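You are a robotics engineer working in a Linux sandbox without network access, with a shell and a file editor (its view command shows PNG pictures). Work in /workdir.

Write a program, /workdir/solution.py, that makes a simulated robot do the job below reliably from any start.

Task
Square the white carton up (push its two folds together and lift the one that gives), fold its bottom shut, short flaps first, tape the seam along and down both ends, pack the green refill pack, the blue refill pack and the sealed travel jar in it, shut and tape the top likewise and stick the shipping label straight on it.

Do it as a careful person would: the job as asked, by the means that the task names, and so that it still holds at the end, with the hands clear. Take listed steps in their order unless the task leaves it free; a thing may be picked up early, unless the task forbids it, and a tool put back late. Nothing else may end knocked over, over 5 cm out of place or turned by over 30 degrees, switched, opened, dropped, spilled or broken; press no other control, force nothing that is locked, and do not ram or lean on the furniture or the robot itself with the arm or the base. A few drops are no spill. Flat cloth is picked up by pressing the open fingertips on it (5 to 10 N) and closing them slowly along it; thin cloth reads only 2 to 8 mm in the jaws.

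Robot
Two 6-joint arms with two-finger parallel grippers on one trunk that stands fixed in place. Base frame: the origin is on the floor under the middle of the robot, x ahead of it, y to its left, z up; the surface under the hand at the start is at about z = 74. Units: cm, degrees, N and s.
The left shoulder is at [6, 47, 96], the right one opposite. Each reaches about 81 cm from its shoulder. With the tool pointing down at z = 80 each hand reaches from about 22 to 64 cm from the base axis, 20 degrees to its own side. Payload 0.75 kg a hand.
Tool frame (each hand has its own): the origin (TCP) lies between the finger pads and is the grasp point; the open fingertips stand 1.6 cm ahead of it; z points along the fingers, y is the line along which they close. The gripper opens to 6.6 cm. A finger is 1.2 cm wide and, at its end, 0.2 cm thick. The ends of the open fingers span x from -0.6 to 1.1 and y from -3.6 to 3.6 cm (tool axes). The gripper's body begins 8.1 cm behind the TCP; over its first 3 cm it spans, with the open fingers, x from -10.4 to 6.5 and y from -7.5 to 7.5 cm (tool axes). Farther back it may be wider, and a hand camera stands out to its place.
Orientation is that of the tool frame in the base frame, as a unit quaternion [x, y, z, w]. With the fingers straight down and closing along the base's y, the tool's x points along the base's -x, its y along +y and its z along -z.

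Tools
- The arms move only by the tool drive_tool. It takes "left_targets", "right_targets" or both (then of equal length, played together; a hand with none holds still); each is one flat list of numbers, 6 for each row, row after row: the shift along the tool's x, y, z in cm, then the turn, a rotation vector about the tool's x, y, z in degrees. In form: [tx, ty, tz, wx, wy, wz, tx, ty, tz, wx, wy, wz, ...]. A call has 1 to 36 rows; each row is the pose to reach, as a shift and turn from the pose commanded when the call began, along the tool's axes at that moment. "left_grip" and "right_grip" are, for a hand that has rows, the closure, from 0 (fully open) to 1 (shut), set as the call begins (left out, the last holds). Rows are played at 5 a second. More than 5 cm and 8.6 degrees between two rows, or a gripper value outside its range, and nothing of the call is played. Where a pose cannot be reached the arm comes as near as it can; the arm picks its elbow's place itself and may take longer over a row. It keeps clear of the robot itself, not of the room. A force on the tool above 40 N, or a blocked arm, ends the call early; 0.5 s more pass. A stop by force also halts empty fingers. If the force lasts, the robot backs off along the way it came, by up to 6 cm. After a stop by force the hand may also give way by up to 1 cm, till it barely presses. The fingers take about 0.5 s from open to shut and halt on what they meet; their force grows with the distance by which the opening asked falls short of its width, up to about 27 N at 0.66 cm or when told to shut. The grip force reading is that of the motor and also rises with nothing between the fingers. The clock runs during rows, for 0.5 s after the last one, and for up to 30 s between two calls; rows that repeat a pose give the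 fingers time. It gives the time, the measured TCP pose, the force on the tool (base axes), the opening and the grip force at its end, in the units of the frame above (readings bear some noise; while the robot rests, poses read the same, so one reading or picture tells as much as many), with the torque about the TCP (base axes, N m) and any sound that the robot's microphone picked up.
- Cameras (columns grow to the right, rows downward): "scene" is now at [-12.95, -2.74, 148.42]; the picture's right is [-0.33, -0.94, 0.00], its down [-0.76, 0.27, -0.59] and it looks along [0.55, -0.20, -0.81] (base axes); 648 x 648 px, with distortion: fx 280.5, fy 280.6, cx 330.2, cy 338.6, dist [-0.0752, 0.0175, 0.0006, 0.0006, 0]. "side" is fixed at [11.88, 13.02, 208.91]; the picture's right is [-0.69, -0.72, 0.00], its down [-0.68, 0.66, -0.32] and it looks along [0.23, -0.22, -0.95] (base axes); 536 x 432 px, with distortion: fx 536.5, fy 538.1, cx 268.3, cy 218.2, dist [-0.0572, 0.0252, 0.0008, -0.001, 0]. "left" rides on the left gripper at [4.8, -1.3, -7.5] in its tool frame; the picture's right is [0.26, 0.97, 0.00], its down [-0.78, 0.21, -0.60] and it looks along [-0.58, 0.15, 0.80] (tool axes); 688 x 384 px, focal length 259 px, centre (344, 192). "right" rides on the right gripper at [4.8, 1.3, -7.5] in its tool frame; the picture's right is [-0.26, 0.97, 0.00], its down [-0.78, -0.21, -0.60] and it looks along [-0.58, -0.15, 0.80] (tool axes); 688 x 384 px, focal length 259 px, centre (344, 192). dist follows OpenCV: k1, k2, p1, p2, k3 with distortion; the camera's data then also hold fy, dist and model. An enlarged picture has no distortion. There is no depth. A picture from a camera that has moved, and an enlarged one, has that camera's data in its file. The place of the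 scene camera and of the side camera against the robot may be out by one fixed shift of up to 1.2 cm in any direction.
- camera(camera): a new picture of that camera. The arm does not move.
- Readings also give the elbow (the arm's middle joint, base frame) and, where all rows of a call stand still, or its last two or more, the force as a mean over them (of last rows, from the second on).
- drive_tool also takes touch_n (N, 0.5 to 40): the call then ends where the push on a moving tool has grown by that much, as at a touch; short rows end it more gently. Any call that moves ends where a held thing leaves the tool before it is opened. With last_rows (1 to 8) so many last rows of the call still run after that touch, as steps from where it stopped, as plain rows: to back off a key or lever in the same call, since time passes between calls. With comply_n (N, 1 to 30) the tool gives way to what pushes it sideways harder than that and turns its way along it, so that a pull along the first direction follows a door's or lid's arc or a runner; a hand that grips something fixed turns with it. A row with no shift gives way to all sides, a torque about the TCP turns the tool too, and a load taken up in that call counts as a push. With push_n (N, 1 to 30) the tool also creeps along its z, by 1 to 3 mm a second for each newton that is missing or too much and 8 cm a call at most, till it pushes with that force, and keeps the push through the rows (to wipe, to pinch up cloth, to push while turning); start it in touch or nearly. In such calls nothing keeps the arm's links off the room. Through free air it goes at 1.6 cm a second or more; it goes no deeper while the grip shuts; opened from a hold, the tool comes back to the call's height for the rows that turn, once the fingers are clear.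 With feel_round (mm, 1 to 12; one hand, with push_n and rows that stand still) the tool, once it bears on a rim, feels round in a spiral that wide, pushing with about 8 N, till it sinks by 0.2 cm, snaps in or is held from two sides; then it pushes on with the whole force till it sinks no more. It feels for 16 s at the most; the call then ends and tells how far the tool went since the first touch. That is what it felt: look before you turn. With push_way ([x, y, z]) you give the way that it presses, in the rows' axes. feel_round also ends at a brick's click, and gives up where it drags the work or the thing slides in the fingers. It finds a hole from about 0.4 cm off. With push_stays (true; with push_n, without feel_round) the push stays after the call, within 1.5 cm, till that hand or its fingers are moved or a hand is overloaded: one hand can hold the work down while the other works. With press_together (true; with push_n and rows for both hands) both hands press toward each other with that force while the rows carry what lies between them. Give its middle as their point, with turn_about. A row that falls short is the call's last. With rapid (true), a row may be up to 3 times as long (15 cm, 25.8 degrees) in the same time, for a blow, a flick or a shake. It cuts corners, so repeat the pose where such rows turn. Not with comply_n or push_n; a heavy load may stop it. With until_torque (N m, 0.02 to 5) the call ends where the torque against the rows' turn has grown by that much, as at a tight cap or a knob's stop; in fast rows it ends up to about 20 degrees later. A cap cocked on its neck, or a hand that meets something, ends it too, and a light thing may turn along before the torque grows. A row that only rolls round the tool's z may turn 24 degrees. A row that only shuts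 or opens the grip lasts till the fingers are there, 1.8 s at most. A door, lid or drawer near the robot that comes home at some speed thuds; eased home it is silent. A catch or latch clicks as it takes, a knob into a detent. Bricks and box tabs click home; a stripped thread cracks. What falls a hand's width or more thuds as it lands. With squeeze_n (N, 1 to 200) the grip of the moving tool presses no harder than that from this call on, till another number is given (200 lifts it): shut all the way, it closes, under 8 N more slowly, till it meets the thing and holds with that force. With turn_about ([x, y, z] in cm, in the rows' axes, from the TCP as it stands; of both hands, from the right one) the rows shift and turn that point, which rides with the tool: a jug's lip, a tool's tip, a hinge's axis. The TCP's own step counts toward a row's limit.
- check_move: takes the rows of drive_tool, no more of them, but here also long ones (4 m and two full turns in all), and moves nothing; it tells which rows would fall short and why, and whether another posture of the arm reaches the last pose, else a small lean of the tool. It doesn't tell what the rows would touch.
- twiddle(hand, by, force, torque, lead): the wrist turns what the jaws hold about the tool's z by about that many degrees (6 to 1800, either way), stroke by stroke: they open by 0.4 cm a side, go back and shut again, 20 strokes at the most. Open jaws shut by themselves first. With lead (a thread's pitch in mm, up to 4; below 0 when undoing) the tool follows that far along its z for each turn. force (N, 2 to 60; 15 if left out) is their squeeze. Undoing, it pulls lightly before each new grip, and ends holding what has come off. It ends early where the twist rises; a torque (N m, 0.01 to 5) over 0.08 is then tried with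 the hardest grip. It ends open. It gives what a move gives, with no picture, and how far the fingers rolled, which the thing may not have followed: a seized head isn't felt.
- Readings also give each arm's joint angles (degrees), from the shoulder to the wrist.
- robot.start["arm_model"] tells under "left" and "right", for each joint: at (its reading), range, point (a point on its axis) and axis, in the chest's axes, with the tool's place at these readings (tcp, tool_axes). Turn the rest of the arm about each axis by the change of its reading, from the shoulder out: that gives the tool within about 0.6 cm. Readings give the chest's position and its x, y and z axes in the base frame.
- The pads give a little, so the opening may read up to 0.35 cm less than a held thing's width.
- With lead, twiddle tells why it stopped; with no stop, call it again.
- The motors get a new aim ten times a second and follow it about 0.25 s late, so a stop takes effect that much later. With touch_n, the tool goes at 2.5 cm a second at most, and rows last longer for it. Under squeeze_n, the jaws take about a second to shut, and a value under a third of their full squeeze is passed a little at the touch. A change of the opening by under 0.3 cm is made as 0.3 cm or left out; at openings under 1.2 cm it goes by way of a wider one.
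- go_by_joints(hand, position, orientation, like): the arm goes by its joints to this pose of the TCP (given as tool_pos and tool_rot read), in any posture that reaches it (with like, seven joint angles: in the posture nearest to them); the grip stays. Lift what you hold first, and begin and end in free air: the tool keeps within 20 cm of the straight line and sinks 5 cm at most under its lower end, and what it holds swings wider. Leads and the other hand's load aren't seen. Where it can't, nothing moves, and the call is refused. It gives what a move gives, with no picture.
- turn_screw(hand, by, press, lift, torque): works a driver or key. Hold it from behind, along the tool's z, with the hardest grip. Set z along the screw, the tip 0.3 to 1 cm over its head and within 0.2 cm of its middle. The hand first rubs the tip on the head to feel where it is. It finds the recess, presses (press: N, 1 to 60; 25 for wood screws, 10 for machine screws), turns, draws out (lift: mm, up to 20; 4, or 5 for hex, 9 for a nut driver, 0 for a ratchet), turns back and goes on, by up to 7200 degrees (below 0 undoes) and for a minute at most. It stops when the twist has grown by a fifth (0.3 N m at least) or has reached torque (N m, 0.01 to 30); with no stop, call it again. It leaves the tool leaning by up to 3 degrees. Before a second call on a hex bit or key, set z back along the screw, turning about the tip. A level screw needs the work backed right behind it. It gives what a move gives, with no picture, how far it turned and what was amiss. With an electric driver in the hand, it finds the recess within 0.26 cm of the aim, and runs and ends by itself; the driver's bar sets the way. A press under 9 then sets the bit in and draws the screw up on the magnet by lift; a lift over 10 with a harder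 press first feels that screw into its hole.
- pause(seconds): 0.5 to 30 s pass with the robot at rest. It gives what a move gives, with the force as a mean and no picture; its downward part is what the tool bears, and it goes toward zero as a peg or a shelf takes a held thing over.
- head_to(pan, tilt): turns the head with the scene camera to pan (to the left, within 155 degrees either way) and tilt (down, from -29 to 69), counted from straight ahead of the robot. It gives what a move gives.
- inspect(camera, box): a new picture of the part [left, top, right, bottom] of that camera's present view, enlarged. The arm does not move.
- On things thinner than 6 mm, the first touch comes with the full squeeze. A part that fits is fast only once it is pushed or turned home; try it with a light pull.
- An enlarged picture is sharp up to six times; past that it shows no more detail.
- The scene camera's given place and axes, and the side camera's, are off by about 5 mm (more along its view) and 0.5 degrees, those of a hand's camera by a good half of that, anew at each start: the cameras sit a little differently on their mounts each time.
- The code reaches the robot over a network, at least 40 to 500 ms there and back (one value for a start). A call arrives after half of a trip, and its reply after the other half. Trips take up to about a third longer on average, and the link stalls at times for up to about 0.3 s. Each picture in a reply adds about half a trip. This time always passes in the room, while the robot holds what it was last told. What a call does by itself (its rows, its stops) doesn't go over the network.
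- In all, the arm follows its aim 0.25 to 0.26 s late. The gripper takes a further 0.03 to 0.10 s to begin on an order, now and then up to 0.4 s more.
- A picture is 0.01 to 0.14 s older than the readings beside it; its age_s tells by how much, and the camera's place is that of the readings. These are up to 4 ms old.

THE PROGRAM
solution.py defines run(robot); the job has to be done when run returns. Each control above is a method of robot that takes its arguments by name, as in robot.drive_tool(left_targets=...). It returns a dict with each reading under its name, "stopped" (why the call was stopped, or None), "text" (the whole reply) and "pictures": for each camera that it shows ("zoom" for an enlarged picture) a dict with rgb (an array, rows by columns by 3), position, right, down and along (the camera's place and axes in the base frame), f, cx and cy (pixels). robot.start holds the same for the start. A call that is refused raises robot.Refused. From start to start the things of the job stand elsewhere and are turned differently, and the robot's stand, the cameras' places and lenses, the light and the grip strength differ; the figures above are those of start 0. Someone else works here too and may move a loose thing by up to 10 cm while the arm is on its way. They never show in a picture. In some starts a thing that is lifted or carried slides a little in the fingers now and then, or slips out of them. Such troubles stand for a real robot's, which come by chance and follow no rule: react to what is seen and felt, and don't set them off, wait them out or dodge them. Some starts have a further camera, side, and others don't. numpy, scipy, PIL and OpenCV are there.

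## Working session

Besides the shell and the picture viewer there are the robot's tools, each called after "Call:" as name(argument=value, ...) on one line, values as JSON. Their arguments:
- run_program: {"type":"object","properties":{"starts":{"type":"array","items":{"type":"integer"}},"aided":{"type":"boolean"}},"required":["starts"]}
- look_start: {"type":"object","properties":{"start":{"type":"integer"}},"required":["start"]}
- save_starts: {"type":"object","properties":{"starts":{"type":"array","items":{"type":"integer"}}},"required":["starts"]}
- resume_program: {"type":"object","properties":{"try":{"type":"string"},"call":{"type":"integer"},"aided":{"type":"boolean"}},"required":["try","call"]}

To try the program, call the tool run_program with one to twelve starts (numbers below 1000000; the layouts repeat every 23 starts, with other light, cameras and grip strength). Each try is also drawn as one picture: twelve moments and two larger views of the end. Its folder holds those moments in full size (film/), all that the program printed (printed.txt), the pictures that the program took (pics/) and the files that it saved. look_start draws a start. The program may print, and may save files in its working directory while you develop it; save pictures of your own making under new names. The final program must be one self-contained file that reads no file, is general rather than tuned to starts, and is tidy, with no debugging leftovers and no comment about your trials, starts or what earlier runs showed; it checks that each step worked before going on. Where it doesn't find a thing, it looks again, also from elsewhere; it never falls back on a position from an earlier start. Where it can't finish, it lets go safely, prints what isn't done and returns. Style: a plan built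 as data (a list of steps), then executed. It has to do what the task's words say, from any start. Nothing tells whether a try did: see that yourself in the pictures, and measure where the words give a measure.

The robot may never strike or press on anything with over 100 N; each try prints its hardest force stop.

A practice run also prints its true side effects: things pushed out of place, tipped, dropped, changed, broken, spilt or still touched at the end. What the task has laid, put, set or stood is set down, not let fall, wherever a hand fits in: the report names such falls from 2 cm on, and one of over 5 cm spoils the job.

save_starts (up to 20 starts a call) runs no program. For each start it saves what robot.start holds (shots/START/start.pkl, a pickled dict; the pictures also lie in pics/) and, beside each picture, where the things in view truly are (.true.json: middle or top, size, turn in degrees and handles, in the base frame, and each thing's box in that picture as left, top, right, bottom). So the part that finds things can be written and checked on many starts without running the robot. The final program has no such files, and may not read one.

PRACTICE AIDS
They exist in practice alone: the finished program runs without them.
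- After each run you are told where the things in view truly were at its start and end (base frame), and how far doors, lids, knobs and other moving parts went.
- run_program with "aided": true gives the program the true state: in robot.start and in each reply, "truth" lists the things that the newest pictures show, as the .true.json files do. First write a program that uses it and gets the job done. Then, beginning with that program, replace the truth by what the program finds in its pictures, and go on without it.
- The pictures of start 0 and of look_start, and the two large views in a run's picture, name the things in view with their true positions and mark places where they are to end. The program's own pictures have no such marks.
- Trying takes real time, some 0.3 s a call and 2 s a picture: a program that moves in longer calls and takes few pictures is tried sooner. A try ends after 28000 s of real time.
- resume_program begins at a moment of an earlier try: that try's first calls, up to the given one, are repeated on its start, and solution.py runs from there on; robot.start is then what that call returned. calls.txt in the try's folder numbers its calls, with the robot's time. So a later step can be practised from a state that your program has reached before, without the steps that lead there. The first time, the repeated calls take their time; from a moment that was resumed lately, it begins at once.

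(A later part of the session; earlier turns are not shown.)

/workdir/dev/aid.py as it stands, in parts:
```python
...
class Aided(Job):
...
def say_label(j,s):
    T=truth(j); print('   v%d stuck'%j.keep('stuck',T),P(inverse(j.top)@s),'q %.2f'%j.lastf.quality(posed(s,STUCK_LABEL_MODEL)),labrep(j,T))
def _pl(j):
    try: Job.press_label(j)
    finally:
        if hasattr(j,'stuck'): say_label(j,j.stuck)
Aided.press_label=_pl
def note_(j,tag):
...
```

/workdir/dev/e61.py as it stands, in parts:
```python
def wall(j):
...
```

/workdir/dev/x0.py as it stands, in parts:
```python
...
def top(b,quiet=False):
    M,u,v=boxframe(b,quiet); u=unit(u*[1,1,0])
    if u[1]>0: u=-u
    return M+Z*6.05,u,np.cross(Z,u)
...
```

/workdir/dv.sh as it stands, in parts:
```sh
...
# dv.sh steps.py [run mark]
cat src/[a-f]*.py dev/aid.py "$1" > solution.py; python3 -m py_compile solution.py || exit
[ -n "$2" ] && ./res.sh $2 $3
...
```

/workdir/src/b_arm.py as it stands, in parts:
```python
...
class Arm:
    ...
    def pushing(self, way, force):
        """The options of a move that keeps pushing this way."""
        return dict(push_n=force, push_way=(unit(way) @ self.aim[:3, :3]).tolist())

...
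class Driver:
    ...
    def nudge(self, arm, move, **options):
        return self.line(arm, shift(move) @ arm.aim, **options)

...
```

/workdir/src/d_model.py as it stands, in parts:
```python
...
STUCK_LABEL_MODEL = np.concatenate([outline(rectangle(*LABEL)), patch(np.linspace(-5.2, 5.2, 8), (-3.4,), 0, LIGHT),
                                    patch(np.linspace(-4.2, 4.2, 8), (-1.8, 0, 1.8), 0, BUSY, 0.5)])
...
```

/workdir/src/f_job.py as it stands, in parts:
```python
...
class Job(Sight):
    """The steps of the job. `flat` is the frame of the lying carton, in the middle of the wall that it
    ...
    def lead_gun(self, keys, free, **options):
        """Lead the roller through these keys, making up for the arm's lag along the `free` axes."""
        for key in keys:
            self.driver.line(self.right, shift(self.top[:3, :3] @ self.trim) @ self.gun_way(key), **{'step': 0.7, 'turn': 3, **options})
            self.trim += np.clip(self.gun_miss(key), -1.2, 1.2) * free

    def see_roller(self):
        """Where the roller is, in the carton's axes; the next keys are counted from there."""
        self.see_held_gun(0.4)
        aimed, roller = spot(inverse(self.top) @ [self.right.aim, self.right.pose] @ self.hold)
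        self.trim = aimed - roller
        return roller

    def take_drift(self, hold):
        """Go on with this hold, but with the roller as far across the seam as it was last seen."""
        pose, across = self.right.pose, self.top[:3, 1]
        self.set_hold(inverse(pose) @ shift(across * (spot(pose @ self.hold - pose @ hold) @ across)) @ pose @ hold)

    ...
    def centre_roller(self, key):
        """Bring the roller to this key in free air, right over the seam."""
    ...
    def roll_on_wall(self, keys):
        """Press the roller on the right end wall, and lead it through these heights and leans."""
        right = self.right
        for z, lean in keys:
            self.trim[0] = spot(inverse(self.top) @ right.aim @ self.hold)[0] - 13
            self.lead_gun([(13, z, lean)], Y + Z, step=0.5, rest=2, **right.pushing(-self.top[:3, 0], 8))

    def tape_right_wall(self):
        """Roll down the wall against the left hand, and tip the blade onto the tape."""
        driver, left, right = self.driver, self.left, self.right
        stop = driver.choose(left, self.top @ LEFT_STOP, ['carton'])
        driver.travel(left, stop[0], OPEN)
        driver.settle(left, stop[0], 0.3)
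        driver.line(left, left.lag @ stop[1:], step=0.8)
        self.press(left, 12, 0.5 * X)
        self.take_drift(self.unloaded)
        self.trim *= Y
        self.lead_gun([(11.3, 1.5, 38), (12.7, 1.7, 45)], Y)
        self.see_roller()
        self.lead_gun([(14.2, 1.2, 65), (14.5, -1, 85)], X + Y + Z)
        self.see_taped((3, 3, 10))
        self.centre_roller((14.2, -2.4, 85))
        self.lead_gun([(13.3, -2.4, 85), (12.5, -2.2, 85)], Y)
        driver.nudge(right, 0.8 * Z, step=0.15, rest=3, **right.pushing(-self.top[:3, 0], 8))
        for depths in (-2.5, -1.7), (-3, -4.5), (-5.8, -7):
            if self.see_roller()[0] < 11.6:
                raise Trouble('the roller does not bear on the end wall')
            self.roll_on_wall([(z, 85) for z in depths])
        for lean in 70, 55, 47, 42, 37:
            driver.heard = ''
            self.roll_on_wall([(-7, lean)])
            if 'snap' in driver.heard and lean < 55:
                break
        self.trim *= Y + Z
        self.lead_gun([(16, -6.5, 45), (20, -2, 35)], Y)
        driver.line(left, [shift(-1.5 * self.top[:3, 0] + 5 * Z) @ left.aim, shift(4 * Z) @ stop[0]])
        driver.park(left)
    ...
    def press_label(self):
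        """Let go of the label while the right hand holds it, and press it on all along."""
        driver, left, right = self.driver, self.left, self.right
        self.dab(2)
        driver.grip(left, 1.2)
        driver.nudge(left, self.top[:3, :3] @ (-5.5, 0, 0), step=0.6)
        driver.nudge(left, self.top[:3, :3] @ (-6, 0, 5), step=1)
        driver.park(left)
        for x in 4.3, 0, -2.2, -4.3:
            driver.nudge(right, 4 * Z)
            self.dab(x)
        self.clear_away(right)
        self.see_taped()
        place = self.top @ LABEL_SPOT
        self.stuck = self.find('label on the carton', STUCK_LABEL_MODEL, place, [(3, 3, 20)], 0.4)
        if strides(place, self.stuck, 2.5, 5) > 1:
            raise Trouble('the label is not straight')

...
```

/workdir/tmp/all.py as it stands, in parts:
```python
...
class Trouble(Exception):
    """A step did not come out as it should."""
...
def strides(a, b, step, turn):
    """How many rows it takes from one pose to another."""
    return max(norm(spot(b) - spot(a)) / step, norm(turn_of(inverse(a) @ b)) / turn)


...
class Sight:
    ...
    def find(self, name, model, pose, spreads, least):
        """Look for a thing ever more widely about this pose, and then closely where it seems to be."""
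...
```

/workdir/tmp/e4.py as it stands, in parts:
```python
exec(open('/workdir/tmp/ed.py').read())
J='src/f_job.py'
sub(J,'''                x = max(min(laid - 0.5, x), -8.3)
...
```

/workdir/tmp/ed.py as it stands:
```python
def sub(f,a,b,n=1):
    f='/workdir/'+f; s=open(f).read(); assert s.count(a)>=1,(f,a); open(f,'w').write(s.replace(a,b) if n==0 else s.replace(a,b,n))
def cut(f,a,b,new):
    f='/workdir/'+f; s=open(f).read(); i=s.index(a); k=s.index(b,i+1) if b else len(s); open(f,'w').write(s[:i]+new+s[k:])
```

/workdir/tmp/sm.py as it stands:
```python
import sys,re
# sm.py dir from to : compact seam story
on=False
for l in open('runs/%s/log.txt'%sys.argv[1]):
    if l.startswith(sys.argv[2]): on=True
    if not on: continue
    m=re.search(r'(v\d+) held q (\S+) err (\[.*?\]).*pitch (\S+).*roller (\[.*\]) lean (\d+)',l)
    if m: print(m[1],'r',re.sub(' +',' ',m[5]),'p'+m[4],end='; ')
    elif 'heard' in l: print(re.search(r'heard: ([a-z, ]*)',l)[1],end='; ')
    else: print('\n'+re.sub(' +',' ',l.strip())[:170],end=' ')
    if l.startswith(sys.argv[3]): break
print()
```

```bash
cd /workdir; grep -v "^     \[.*\] r tip" runs/153_start1163/log.txt | sed -n 1,50p | cut -c1-180
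```

```text
   [248 drive_tool]  ['heard: rip']
   v33 seam (32.6 -13.3 93.7 y-90) q 0.49 laid -8.5  || box [ 0.6  0.4 -0.3] y0 t2 bbf=91 fbf=89
   v34 held q 0.84 err [ 0.2  0.3 -0.3] grip [-24.8   3.7   0.1] pitch 26 off 0.4 -1.7 | roller [-7.8  0.6  1.2] lean 21 tilt -0.9 yaw 1.3
     [252] l tip [5.1 2.  0.3] err [ 0.4 -0.1 -1.2] F [-14.1  -3.4  11.6] w 0.0 
     [253] l tip [5.1 1.8 0.2] err [-0.  -0.2 -1.5] F [13.   0.5  6.6] w 0.0 
     [254] l tip [4.9 1.7 0.3] err [-0.2 -0.1 -1.4] F [-6.2 -1.7  0.5] w 0.0 
     [255] l tip [4.8 1.7 1. ] err [-0.1  0.  -0.7] F [-11.8  -2.   -3.5] w 0.0 
     [256] l tip [  3.2 -17.4  10.9] err [ 0.2  0.1 -0.4] F [14.3 -0.8  0.2] w 0.0 
   v35 seam (32.6 -13.3 93.7 y-90) q 0.41 laid -8.5  || box [ 0.5  0.4 -0.3] y-0 t2 bbf=91 fbf=89
   v36 held q 0.78 err [-0.1  0.1  0.2] grip [-24.8   3.7   0. ] pitch 27 off 0.1 -0.5 | roller [-7.9  0.6  1.1] lean 21 tilt -0.9 yaw 0.2
   v37 held q 0.80 err [ 0.2  0.2 -0.1] grip [-24.9   3.7   0.1] pitch 26 off -0.3 -1.0 | roller [-8.8  0.5  2.4] lean 20 tilt -1.0 yaw -0.9
   v38 held q 0.79 err [ 0.2 -0.3  0.2] grip [-24.9   3.7   0.1] pitch 26 off -0.5 0.0 | roller [-8.4 -0.1  2.7] lean 19 tilt -2.0 yaw -6.3
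   v39 held q 0.81 err [ 0.3 -0.1 -0. ] grip [-24.8   3.7   0.1] pitch 26 off -0.2 -0.0 | roller [-8.5  0.   3.2] lean 20 tilt -1.0 yaw -4.4
   [270 drive_tool]  ['heard: rip']
   v40 held q 0.81 err [ 0.2 -0.1 -0.1] grip [-24.8   3.7   0.1] pitch 26 off -0.3 -0.5 | roller [-8.8  0.5  1.2] lean 23 tilt 0.0 yaw -3.5
   v41 seam (32.6 -13.3 93.7 y-90) q 0.40 laid -9.5  || box [ 0.3  0.  -0.3] y-2 t2 bbf=91 fbf=90
   v42 held q 0.83 err [-0.1  0.1  0.2] grip [-24.7   3.9   0.1] pitch 25 off 4.7 -0.2 | roller [-8.6  0.4  1.1] lean 29 tilt 1.1 yaw -1.5
   [278 drive_tool]  ['heard: rip']
   [279 drive_tool]  ['heard: rip']
   [280 drive_tool]  ['heard: rip']
   v43 seam (32.6 -13.3 93.7 y-90) q 0.41 laid -4.5  || box [ 0.3  0.1 -0.3] y-2 t2 bbf=91 fbf=90
   v44 held q 0.81 err [-0.1 -0.   0.2] grip [-24.7   3.8   0.1] pitch 24 off 6.1 1.0 | roller [-3.   0.3  1. ] lean 29 tilt 1.0 yaw -0.4
   [284 drive_tool]  ['heard: rip']
   [285 drive_tool]  ['heard: rip']
   [286 drive_tool]  ['heard: rip']
   [287 drive_tool]  ['heard: rip']
   v45 seam (32.6 -13.3 93.7 y-90) q 0.38 laid 1.5  || box [ 0.4  0.1 -0.3] y-2 t2 bbf=91 fbf=90
   v46 held q 0.87 err [-0.2  0.1  0.1] grip [-24.6   3.8   0.2] pitch 25 off 6.2 0.5 | roller [ 3.1 -0.2  1. ] lean 36 tilt -1.0 yaw 1.6
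   [291 drive_tool]  ['heard: rip']
   [292 drive_tool]  ['heard: rip']
   [293 drive_tool]  ['heard: rip']
   v47 seam (32.6 -13.3 93.7 y-90) q 0.44 laid 7.5  || box [ 0.4  0.1 -0.3] y-2 t2 bbf=91 fbf=90
   v48 held q 0.86 err [-0.3  0.   0.1] grip [-24.6   3.8   0.2] pitch 25 off 6.8 0.7 | roller [8.9 0.2 1. ] lean 37 tilt 0.1 yaw 2.2
   [299 drive_tool]  ['heard: rip']
   v49 seam (32.3 -13.7 93.7 y-92) q 0.50 laid 8.5  || box [ 0.1  0.4 -0.3] y1 t2 bbf=91 fbf=90
   v50 held q 0.85 err [-0.2 -0.1 -0. ] grip [-24.5   3.8   0.3] pitch 24 off 8.5 1.7 | roller [9.8 1.1 1. ] lean 38 tilt 1.1 yaw 0.0
   v51 held q 0.86 err [-0.2  0.   0.1] grip [-24.7   3.6   0.1] pitch 24 off -3.0 -1.0 | roller [9.5 0.6 1. ] lean 30 tilt 2.1 yaw -2.8
   v52 held q 0.88 err [-0.1  0.1 -0.1] grip [-24.7   3.6   0.1] pitch 23 off -3.0 -2.0 | roller [ 8.6 -0.2  2.4] lean 31 tilt -0.9 yaw -0.3
   [311 drive_tool]  ['heard: rip']
   v53 held q 0.85 err [-0.1  0.2 -0.3] grip [-24.6   3.8   0.2] pitch 23 off 1.6 -1.2 | roller [6.3 0.4 1. ] lean 38 tilt 0.9 yaw 0.2
   [314 drive_tool]  ['heard: rip']
   v54 seam (32.4 -11.6 93.7 y-90) q 0.48 laid 9.5  || box [ 0.3  0.1 -0.1] y2 t3 bbf=91 fbf=90
   v55 held q 0.87 err [-0.3 -0.1  0.1] grip [-24.5   3.8   0.3] pitch 23 off 6.5 -0.0 | roller [11.1  0.3  0.8] lean 41 tilt 1.0 yaw 4.1
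#11 tape_top done: call 317 t=703 cpu 22 margin 0.2 rss 336
   v56 held q 0.85 err [ 0.   0.3 -0.4] grip [-24.5   3.6   0.3] pitch 22 off -0.3 -1.5 | roller [13.1  0.3  0.4] lean 46 tilt 2.1 yaw 0.3
   v57 taped (31.9 -11.8 93.7 y-88) q 0.69 10.5  || box [ 0.6  0.5 -0.4] y0 t2 bbf=91 fbf=90
   v58 held q 0.84 err [ 0.3  0.5 -0.6] grip [-24.6   3.4   0. ] pitch 22 off -1.0 -1.2 | roller [14.3 -0.1 -2.1] lean 84 tilt 0.9 yaw -0.6
   v59 held q 0.85 err [ 0.4  0.5 -0.8] grip [-24.6   3.4   0.1] pitch 22 off -1.1 -0.7 | roller [14.1 -0.4 -2. ] lean 85 tilt 1.0 yaw -1.1
   [337 drive_tool]  ['heard: rip']
   v60 held q 0.86 err [ 0.4  0.3 -0.8] grip [-24.5   3.4   0.2] pitch 20 off -5.8 -2.0 | roller [13.6  0.8 -3. ] lean 79 tilt 1.9 yaw 1.7
```

```bash
cd /workdir; grep -v "^     \[.*\] [rl] tip" runs/153_start1163/log.txt | sed -n 46,56p | cut -c1-180; python3 tmp/sm.py 153_start1163 'TROUBLE 12' '#14' | cut -c1-260 | tail -22; ls -l --time-style=full-iso runs/153_start1163/v033_seam.png runs/153_start1163/mark_14.pkl runs/152_start1163/v033_seam.png runs/152_start1163/log.txt | cut -c30-
```

```text
   [340 drive_tool]  ['heard: rip']
   v61 held q 0.86 err [ 0.5  0.8 -0.9] grip [-24.5   3.4   0.1] pitch 21 off -5.4 -2.2 | roller [12.2 -1.9  0.2] lean 86 tilt 1.1 yaw -1.2
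   v62 held q 0.85 err [ -4.2   0.3 -16. ] grip [-24.4   3.5  -0.1] pitch -25 off 24.2 2.9 | roller [11.  -1.  15.7] lean 116 tilt 0.9 yaw 3.5
TROUBLE 12 tape_right_wall () Trouble('the roller does not bear on the end wall') [('tape_right_wall', 2026)] call 345
   at l tip [33.  -4.  92.1] err [ 0.8 -0.   0.3] F [ 0.2  4.2 14.6] w 6.6 ease 6.6
   at r tip [ 33.5 -41.4  95.5] err [-0.  -0.3 -0.9] F [ 3.  -4.6  0.7] w 2.2 ease 6.8
Could not shut and tape the bottom: the roller does not bear on the end wall.
   [347 drive_tool]  ['heard: snap']
   v64 held q 0.86 err [ -2.5   0.7 -16.6] grip [-24.5   3.6  -0.1] pitch -25 off 20.3 4.4 | roller [ 9.5 -1.4 23.1] lean 111 tilt 1.9 yaw 4.1
   withdrawn right
   withdrawn left
[465] r tip [ 8.4 0.6 22.8] err [-0.7 -0.5 0.5] F [-5. 2.9 15.2] w 2.3 rip; 
[466] r tip [11. 0.6 22.4] err [-0.6 -0.3 0.5] F [-4.3 2.7 15. ] w 2.3 
v93 seam (34.2 -12.8 93.7 y-88) q 0.44 laid -0.5 || box [ 0.4 0.2 -0.3] y-1 t2 bbf=91 fbf=90 v94 r [0.8 0.2 1. ] p25; rip; 
[469] r tip [12.4 0.1 22.3] err [-0.8 -0.4 0.5] F [-4.1 3.4 14.2] w 2.3 rip; 
[470] r tip [14.8 0.1 21.9] err [-0.8 -0.3 0.5] F [-4.1 3. 13.3] w 2.3 rip; 
[471] r tip [16.2 0.1 21.8] err [-0.9 -0.2 0.5] F [-3.7 2.6 15.2] w 2.3 rip; 
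[472] r tip [17.9 -0. 21.7] err [-0.9 -0.3 0.5] F [-4.2 3.3 15.2] w 2.3 
v95 seam (34.0 -13.2 93.7 y-89) q 0.51 laid 5.5 || box [ 0. 0.4 -0.3] y1 t2 bbf=91 fbf=90 v96 r [6.2 0.6 1. ] p25; 
[475] r tip [18.5 -0.2 21.8] err [-0.7 -0.2 0.5] F [-0.9 4.5 16.3] w 2.4 rip; 
[476] r tip [19.3 -0.2 21.8] err [-0.8 -0.2 0.5] F [-4.4 2.6 15.5] w 2.4 
[477] r tip [20.5 -0.2 21.7] err [-0.8 -0.1 0.5] F [-3.4 3.4 13.8] w 2.4 rip; 
[478] r tip [21.5 -0.3 21.7] err [-0.8 -0.2 0.5] F [-5. 3.9 14.5] w 2.4 
v97 seam (33.9 -13.2 93.7 y-88) q 0.52 laid 9.5 || box [ 0.2 0.4 -0.3] y0 t2 bbf=91 fbf=90 v98 r [10.2 0.4 1. ] p25; 
#11 tape_top done: call 480 t=1036 cpu 15 margin 0.2 rss 349 rip; v99 r [11.3 -0.5 0.9] p26; rip; 
v100 taped (33.7 -13.5 93.7 y-88) q 0.69 10.5 || box [ 0.7 0.5 -0.3] y0 t2 bbf=91 fbf=90 v101 r [14.1 0.4 10.1] p-26; v102 r [13.9 -0.5 -1.7] p25; rip; v103 r [13.6 0.1 -1.9] p25; v104 r [13.5 -0. -1.4] p25; rip; v105 r [13.4 -1.1 -3.2] p26; rip; snap; 
#12 tape_right_wall done: call 521 t=1131 cpu 7 margin 0.2 rss 349 v106 r [19. -0.6 -1.3] p24; 
#13 put_gun_back done: call 530 t=1154 cpu 2 margin 0.2 rss 349 
v107 taped (33.3 -13.0 93.7 y-88) q 0.71 10.5 
v108 seam (33.3 -13.0 93.7 y-89) q 0.61 laid 10.5 
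v109 wall left 6.5 
v110 wall right 6.75 
#14 check_tape done: call 538 t=1174 cpu 2 margin 0.2 rss 349 
13 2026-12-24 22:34:10.369662568 +0000 runs/152_start1163/log.txt
99 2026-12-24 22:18:09.944457198 +0000 runs/152_start1163/v033_seam.png
48 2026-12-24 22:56:02.203794795 +0000 runs/153_start1163/mark_14.pkl
15 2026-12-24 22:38:48.916401557 +0000 runs/153_start1163/v033_seam.png
```

```bash
cd /workdir; cat > tmp/e1.py <<'EOF'
exec(open('/workdir/tmp/ed.py').read())
J='src/f_job.py'
sub(J,'''    def tape_right_wall(self):''','''    def roll_down(self, start):
        """Set the roller on the right end wall at this height, and roll it down; tells whether it has stayed on the wall."""
        right = self.right
        self.centre_roller((14.2, start, 85))
        self.lead_gun([(13.3, start, 85), (12.5, start + 0.2, 85)], Y)
        self.driver.nudge(right, 0.8 * Z, step=0.15, rest=3, **right.pushing(-self.top[:3, 0], 8))
        for depths in (start - 0.1, start + 0.6), (-3, -4.5), (-5.8, -7):
            x, _, z = self.see_roller()
            if x < 11.6 or z > -0.8:
                self.take_drift(self.unloaded)
                self.trim *= Y
                self.lead_gun([(x + 1.5, max(z, 0) + 1, 85), (15, 1, 85), (15, -1, 85)], X + Y + Z)
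                return False
            self.roll_on_wall([(z, 85) for z in depths])
        return True

    def tape_right_wall(self):''')
cut(J,"        self.centre_roller((14.2, -2.4, 85))\n","        for lean in 70, 55",'''        if not any(self.roll_down(start) for start in (-2.4, -3.2, -3.6)):
            raise Trouble('the roller does not bear on the end wall')
''')
sub(J,"for lean in 70, 55, 47, 42, 37:","for lean in 70, 55, 47, 42, 37, 32:")
sub(J,'''        self.stuck = self.find('label on the carton', STUCK_LABEL_MODEL, place, [(3, 3, 20)], 0.4)
        if strides(place, self.stuck, 2.5, 5) > 1:''','''        if strides(place, self.find('label on the carton', STUCK_LABEL_MODEL, place, [(3, 3, 20)], 0.4), 2.5, 5) > 1:''')
sub('dev/aid.py','''    try: Job.press_label(j)
    finally:
        if hasattr(j,'stuck'): say_label(j,j.stuck)
Aided.press_label=_pl''','''    pass
def _fi(j,name,*a):
    r=Job.find(j,name,*a)
    if name=='label on the carton': say_label(j,r)
    return r
Aided.find=_fi''')
EOF
python3 tmp/e1.py; grep -n "def tape_right_wall" -A28 src/f_job.py; S="[10,13]" ./dry.sh tmp/t5.py 330; ./dv.sh dev/s1.py; free -m
```

```text
664:    def tape_right_wall(self):
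665-        """Roll down the wall against the left hand, and tip the blade onto the tape."""
666-        driver, left, right = self.driver, self.left, self.right
667-        stop = driver.choose(left, self.top @ LEFT_STOP, ['carton'])
668-        driver.travel(left, stop[0], OPEN)
669-        driver.settle(left, stop[0], 0.3)
670-        driver.line(left, left.lag @ stop[1:], step=0.8)
671-        self.press(left, 12, 0.5 * X)
672-        self.take_drift(self.unloaded)
673-        self.trim *= Y
674-        self.lead_gun([(11.3, 1.5, 38), (12.7, 1.7, 45)], Y)
675-        self.see_roller()
676-        self.lead_gun([(14.2, 1.2, 65), (14.5, -1, 85)], X + Y + Z)
677-        self.see_taped((3, 3, 10))
678-        if not any(self.roll_down(start) for start in (-2.4, -3.2, -3.6)):
679-            raise Trouble('the roller does not bear on the end wall')
680-        for lean in 70, 55, 47, 42, 37, 32:
681-            driver.heard = ''
682-            self.roll_on_wall([(-7, lean)])
683-            if 'snap' in driver.heard and lean < 55:
684-                break
685-        self.trim *= Y + Z
686-        self.lead_gun([(16, -6.5, 45), (20, -2, 35)], Y)
687-        driver.line(left, [shift(-1.5 * self.top[:3, 0] + 5 * Z) @ left.aim, shift(4 * Z) @ stop[0]])
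688-        driver.park(left)
689-
690-    def put_gun_back(self):
691-        """Set its nose on the table and lay it down, while it turns in the jaws."""
692-        driver, arm = self.driver, self.right
10 e22 lab(43 11) gun-16 squar74 (39.5 -21.0 74.0 y-75) own 0.8 1r:gun0.8 4r:shR0.8; packi86 (29.0 0.5 86.3 y-85) own 0.4 0l:ease0.5@2 r58; closi86 (33.5 -13.0 86.3 y-90) 0l:plat0.8,front0.5,ease0.6@0 r58 5r:ease0.4@0 r59; label86 (33.5 -13.0 86.3 y-90) own 0.9 
13 e30 lab(63 -5) gun0 closi93 (35.3 -13.0 93.7 y-90) own 0.2 0l:ease0.5@0 r58 1r:ease0.3@0 r59 5r:ease0.6@0 r58; packi86 (39.8 6.5 86.3 y-110) own 0.6; closi86 (36.8 -16.0 86.3 y-95) own 0.4 0l:ease0.3@0 r59 1r:plat0.6,front0.3 5r:ease0.2@0 r59 
               total        used        free      shared  buff/cache   available
Mem:            3984         416        3395          13         432        3568
Swap:              0           0           0
```

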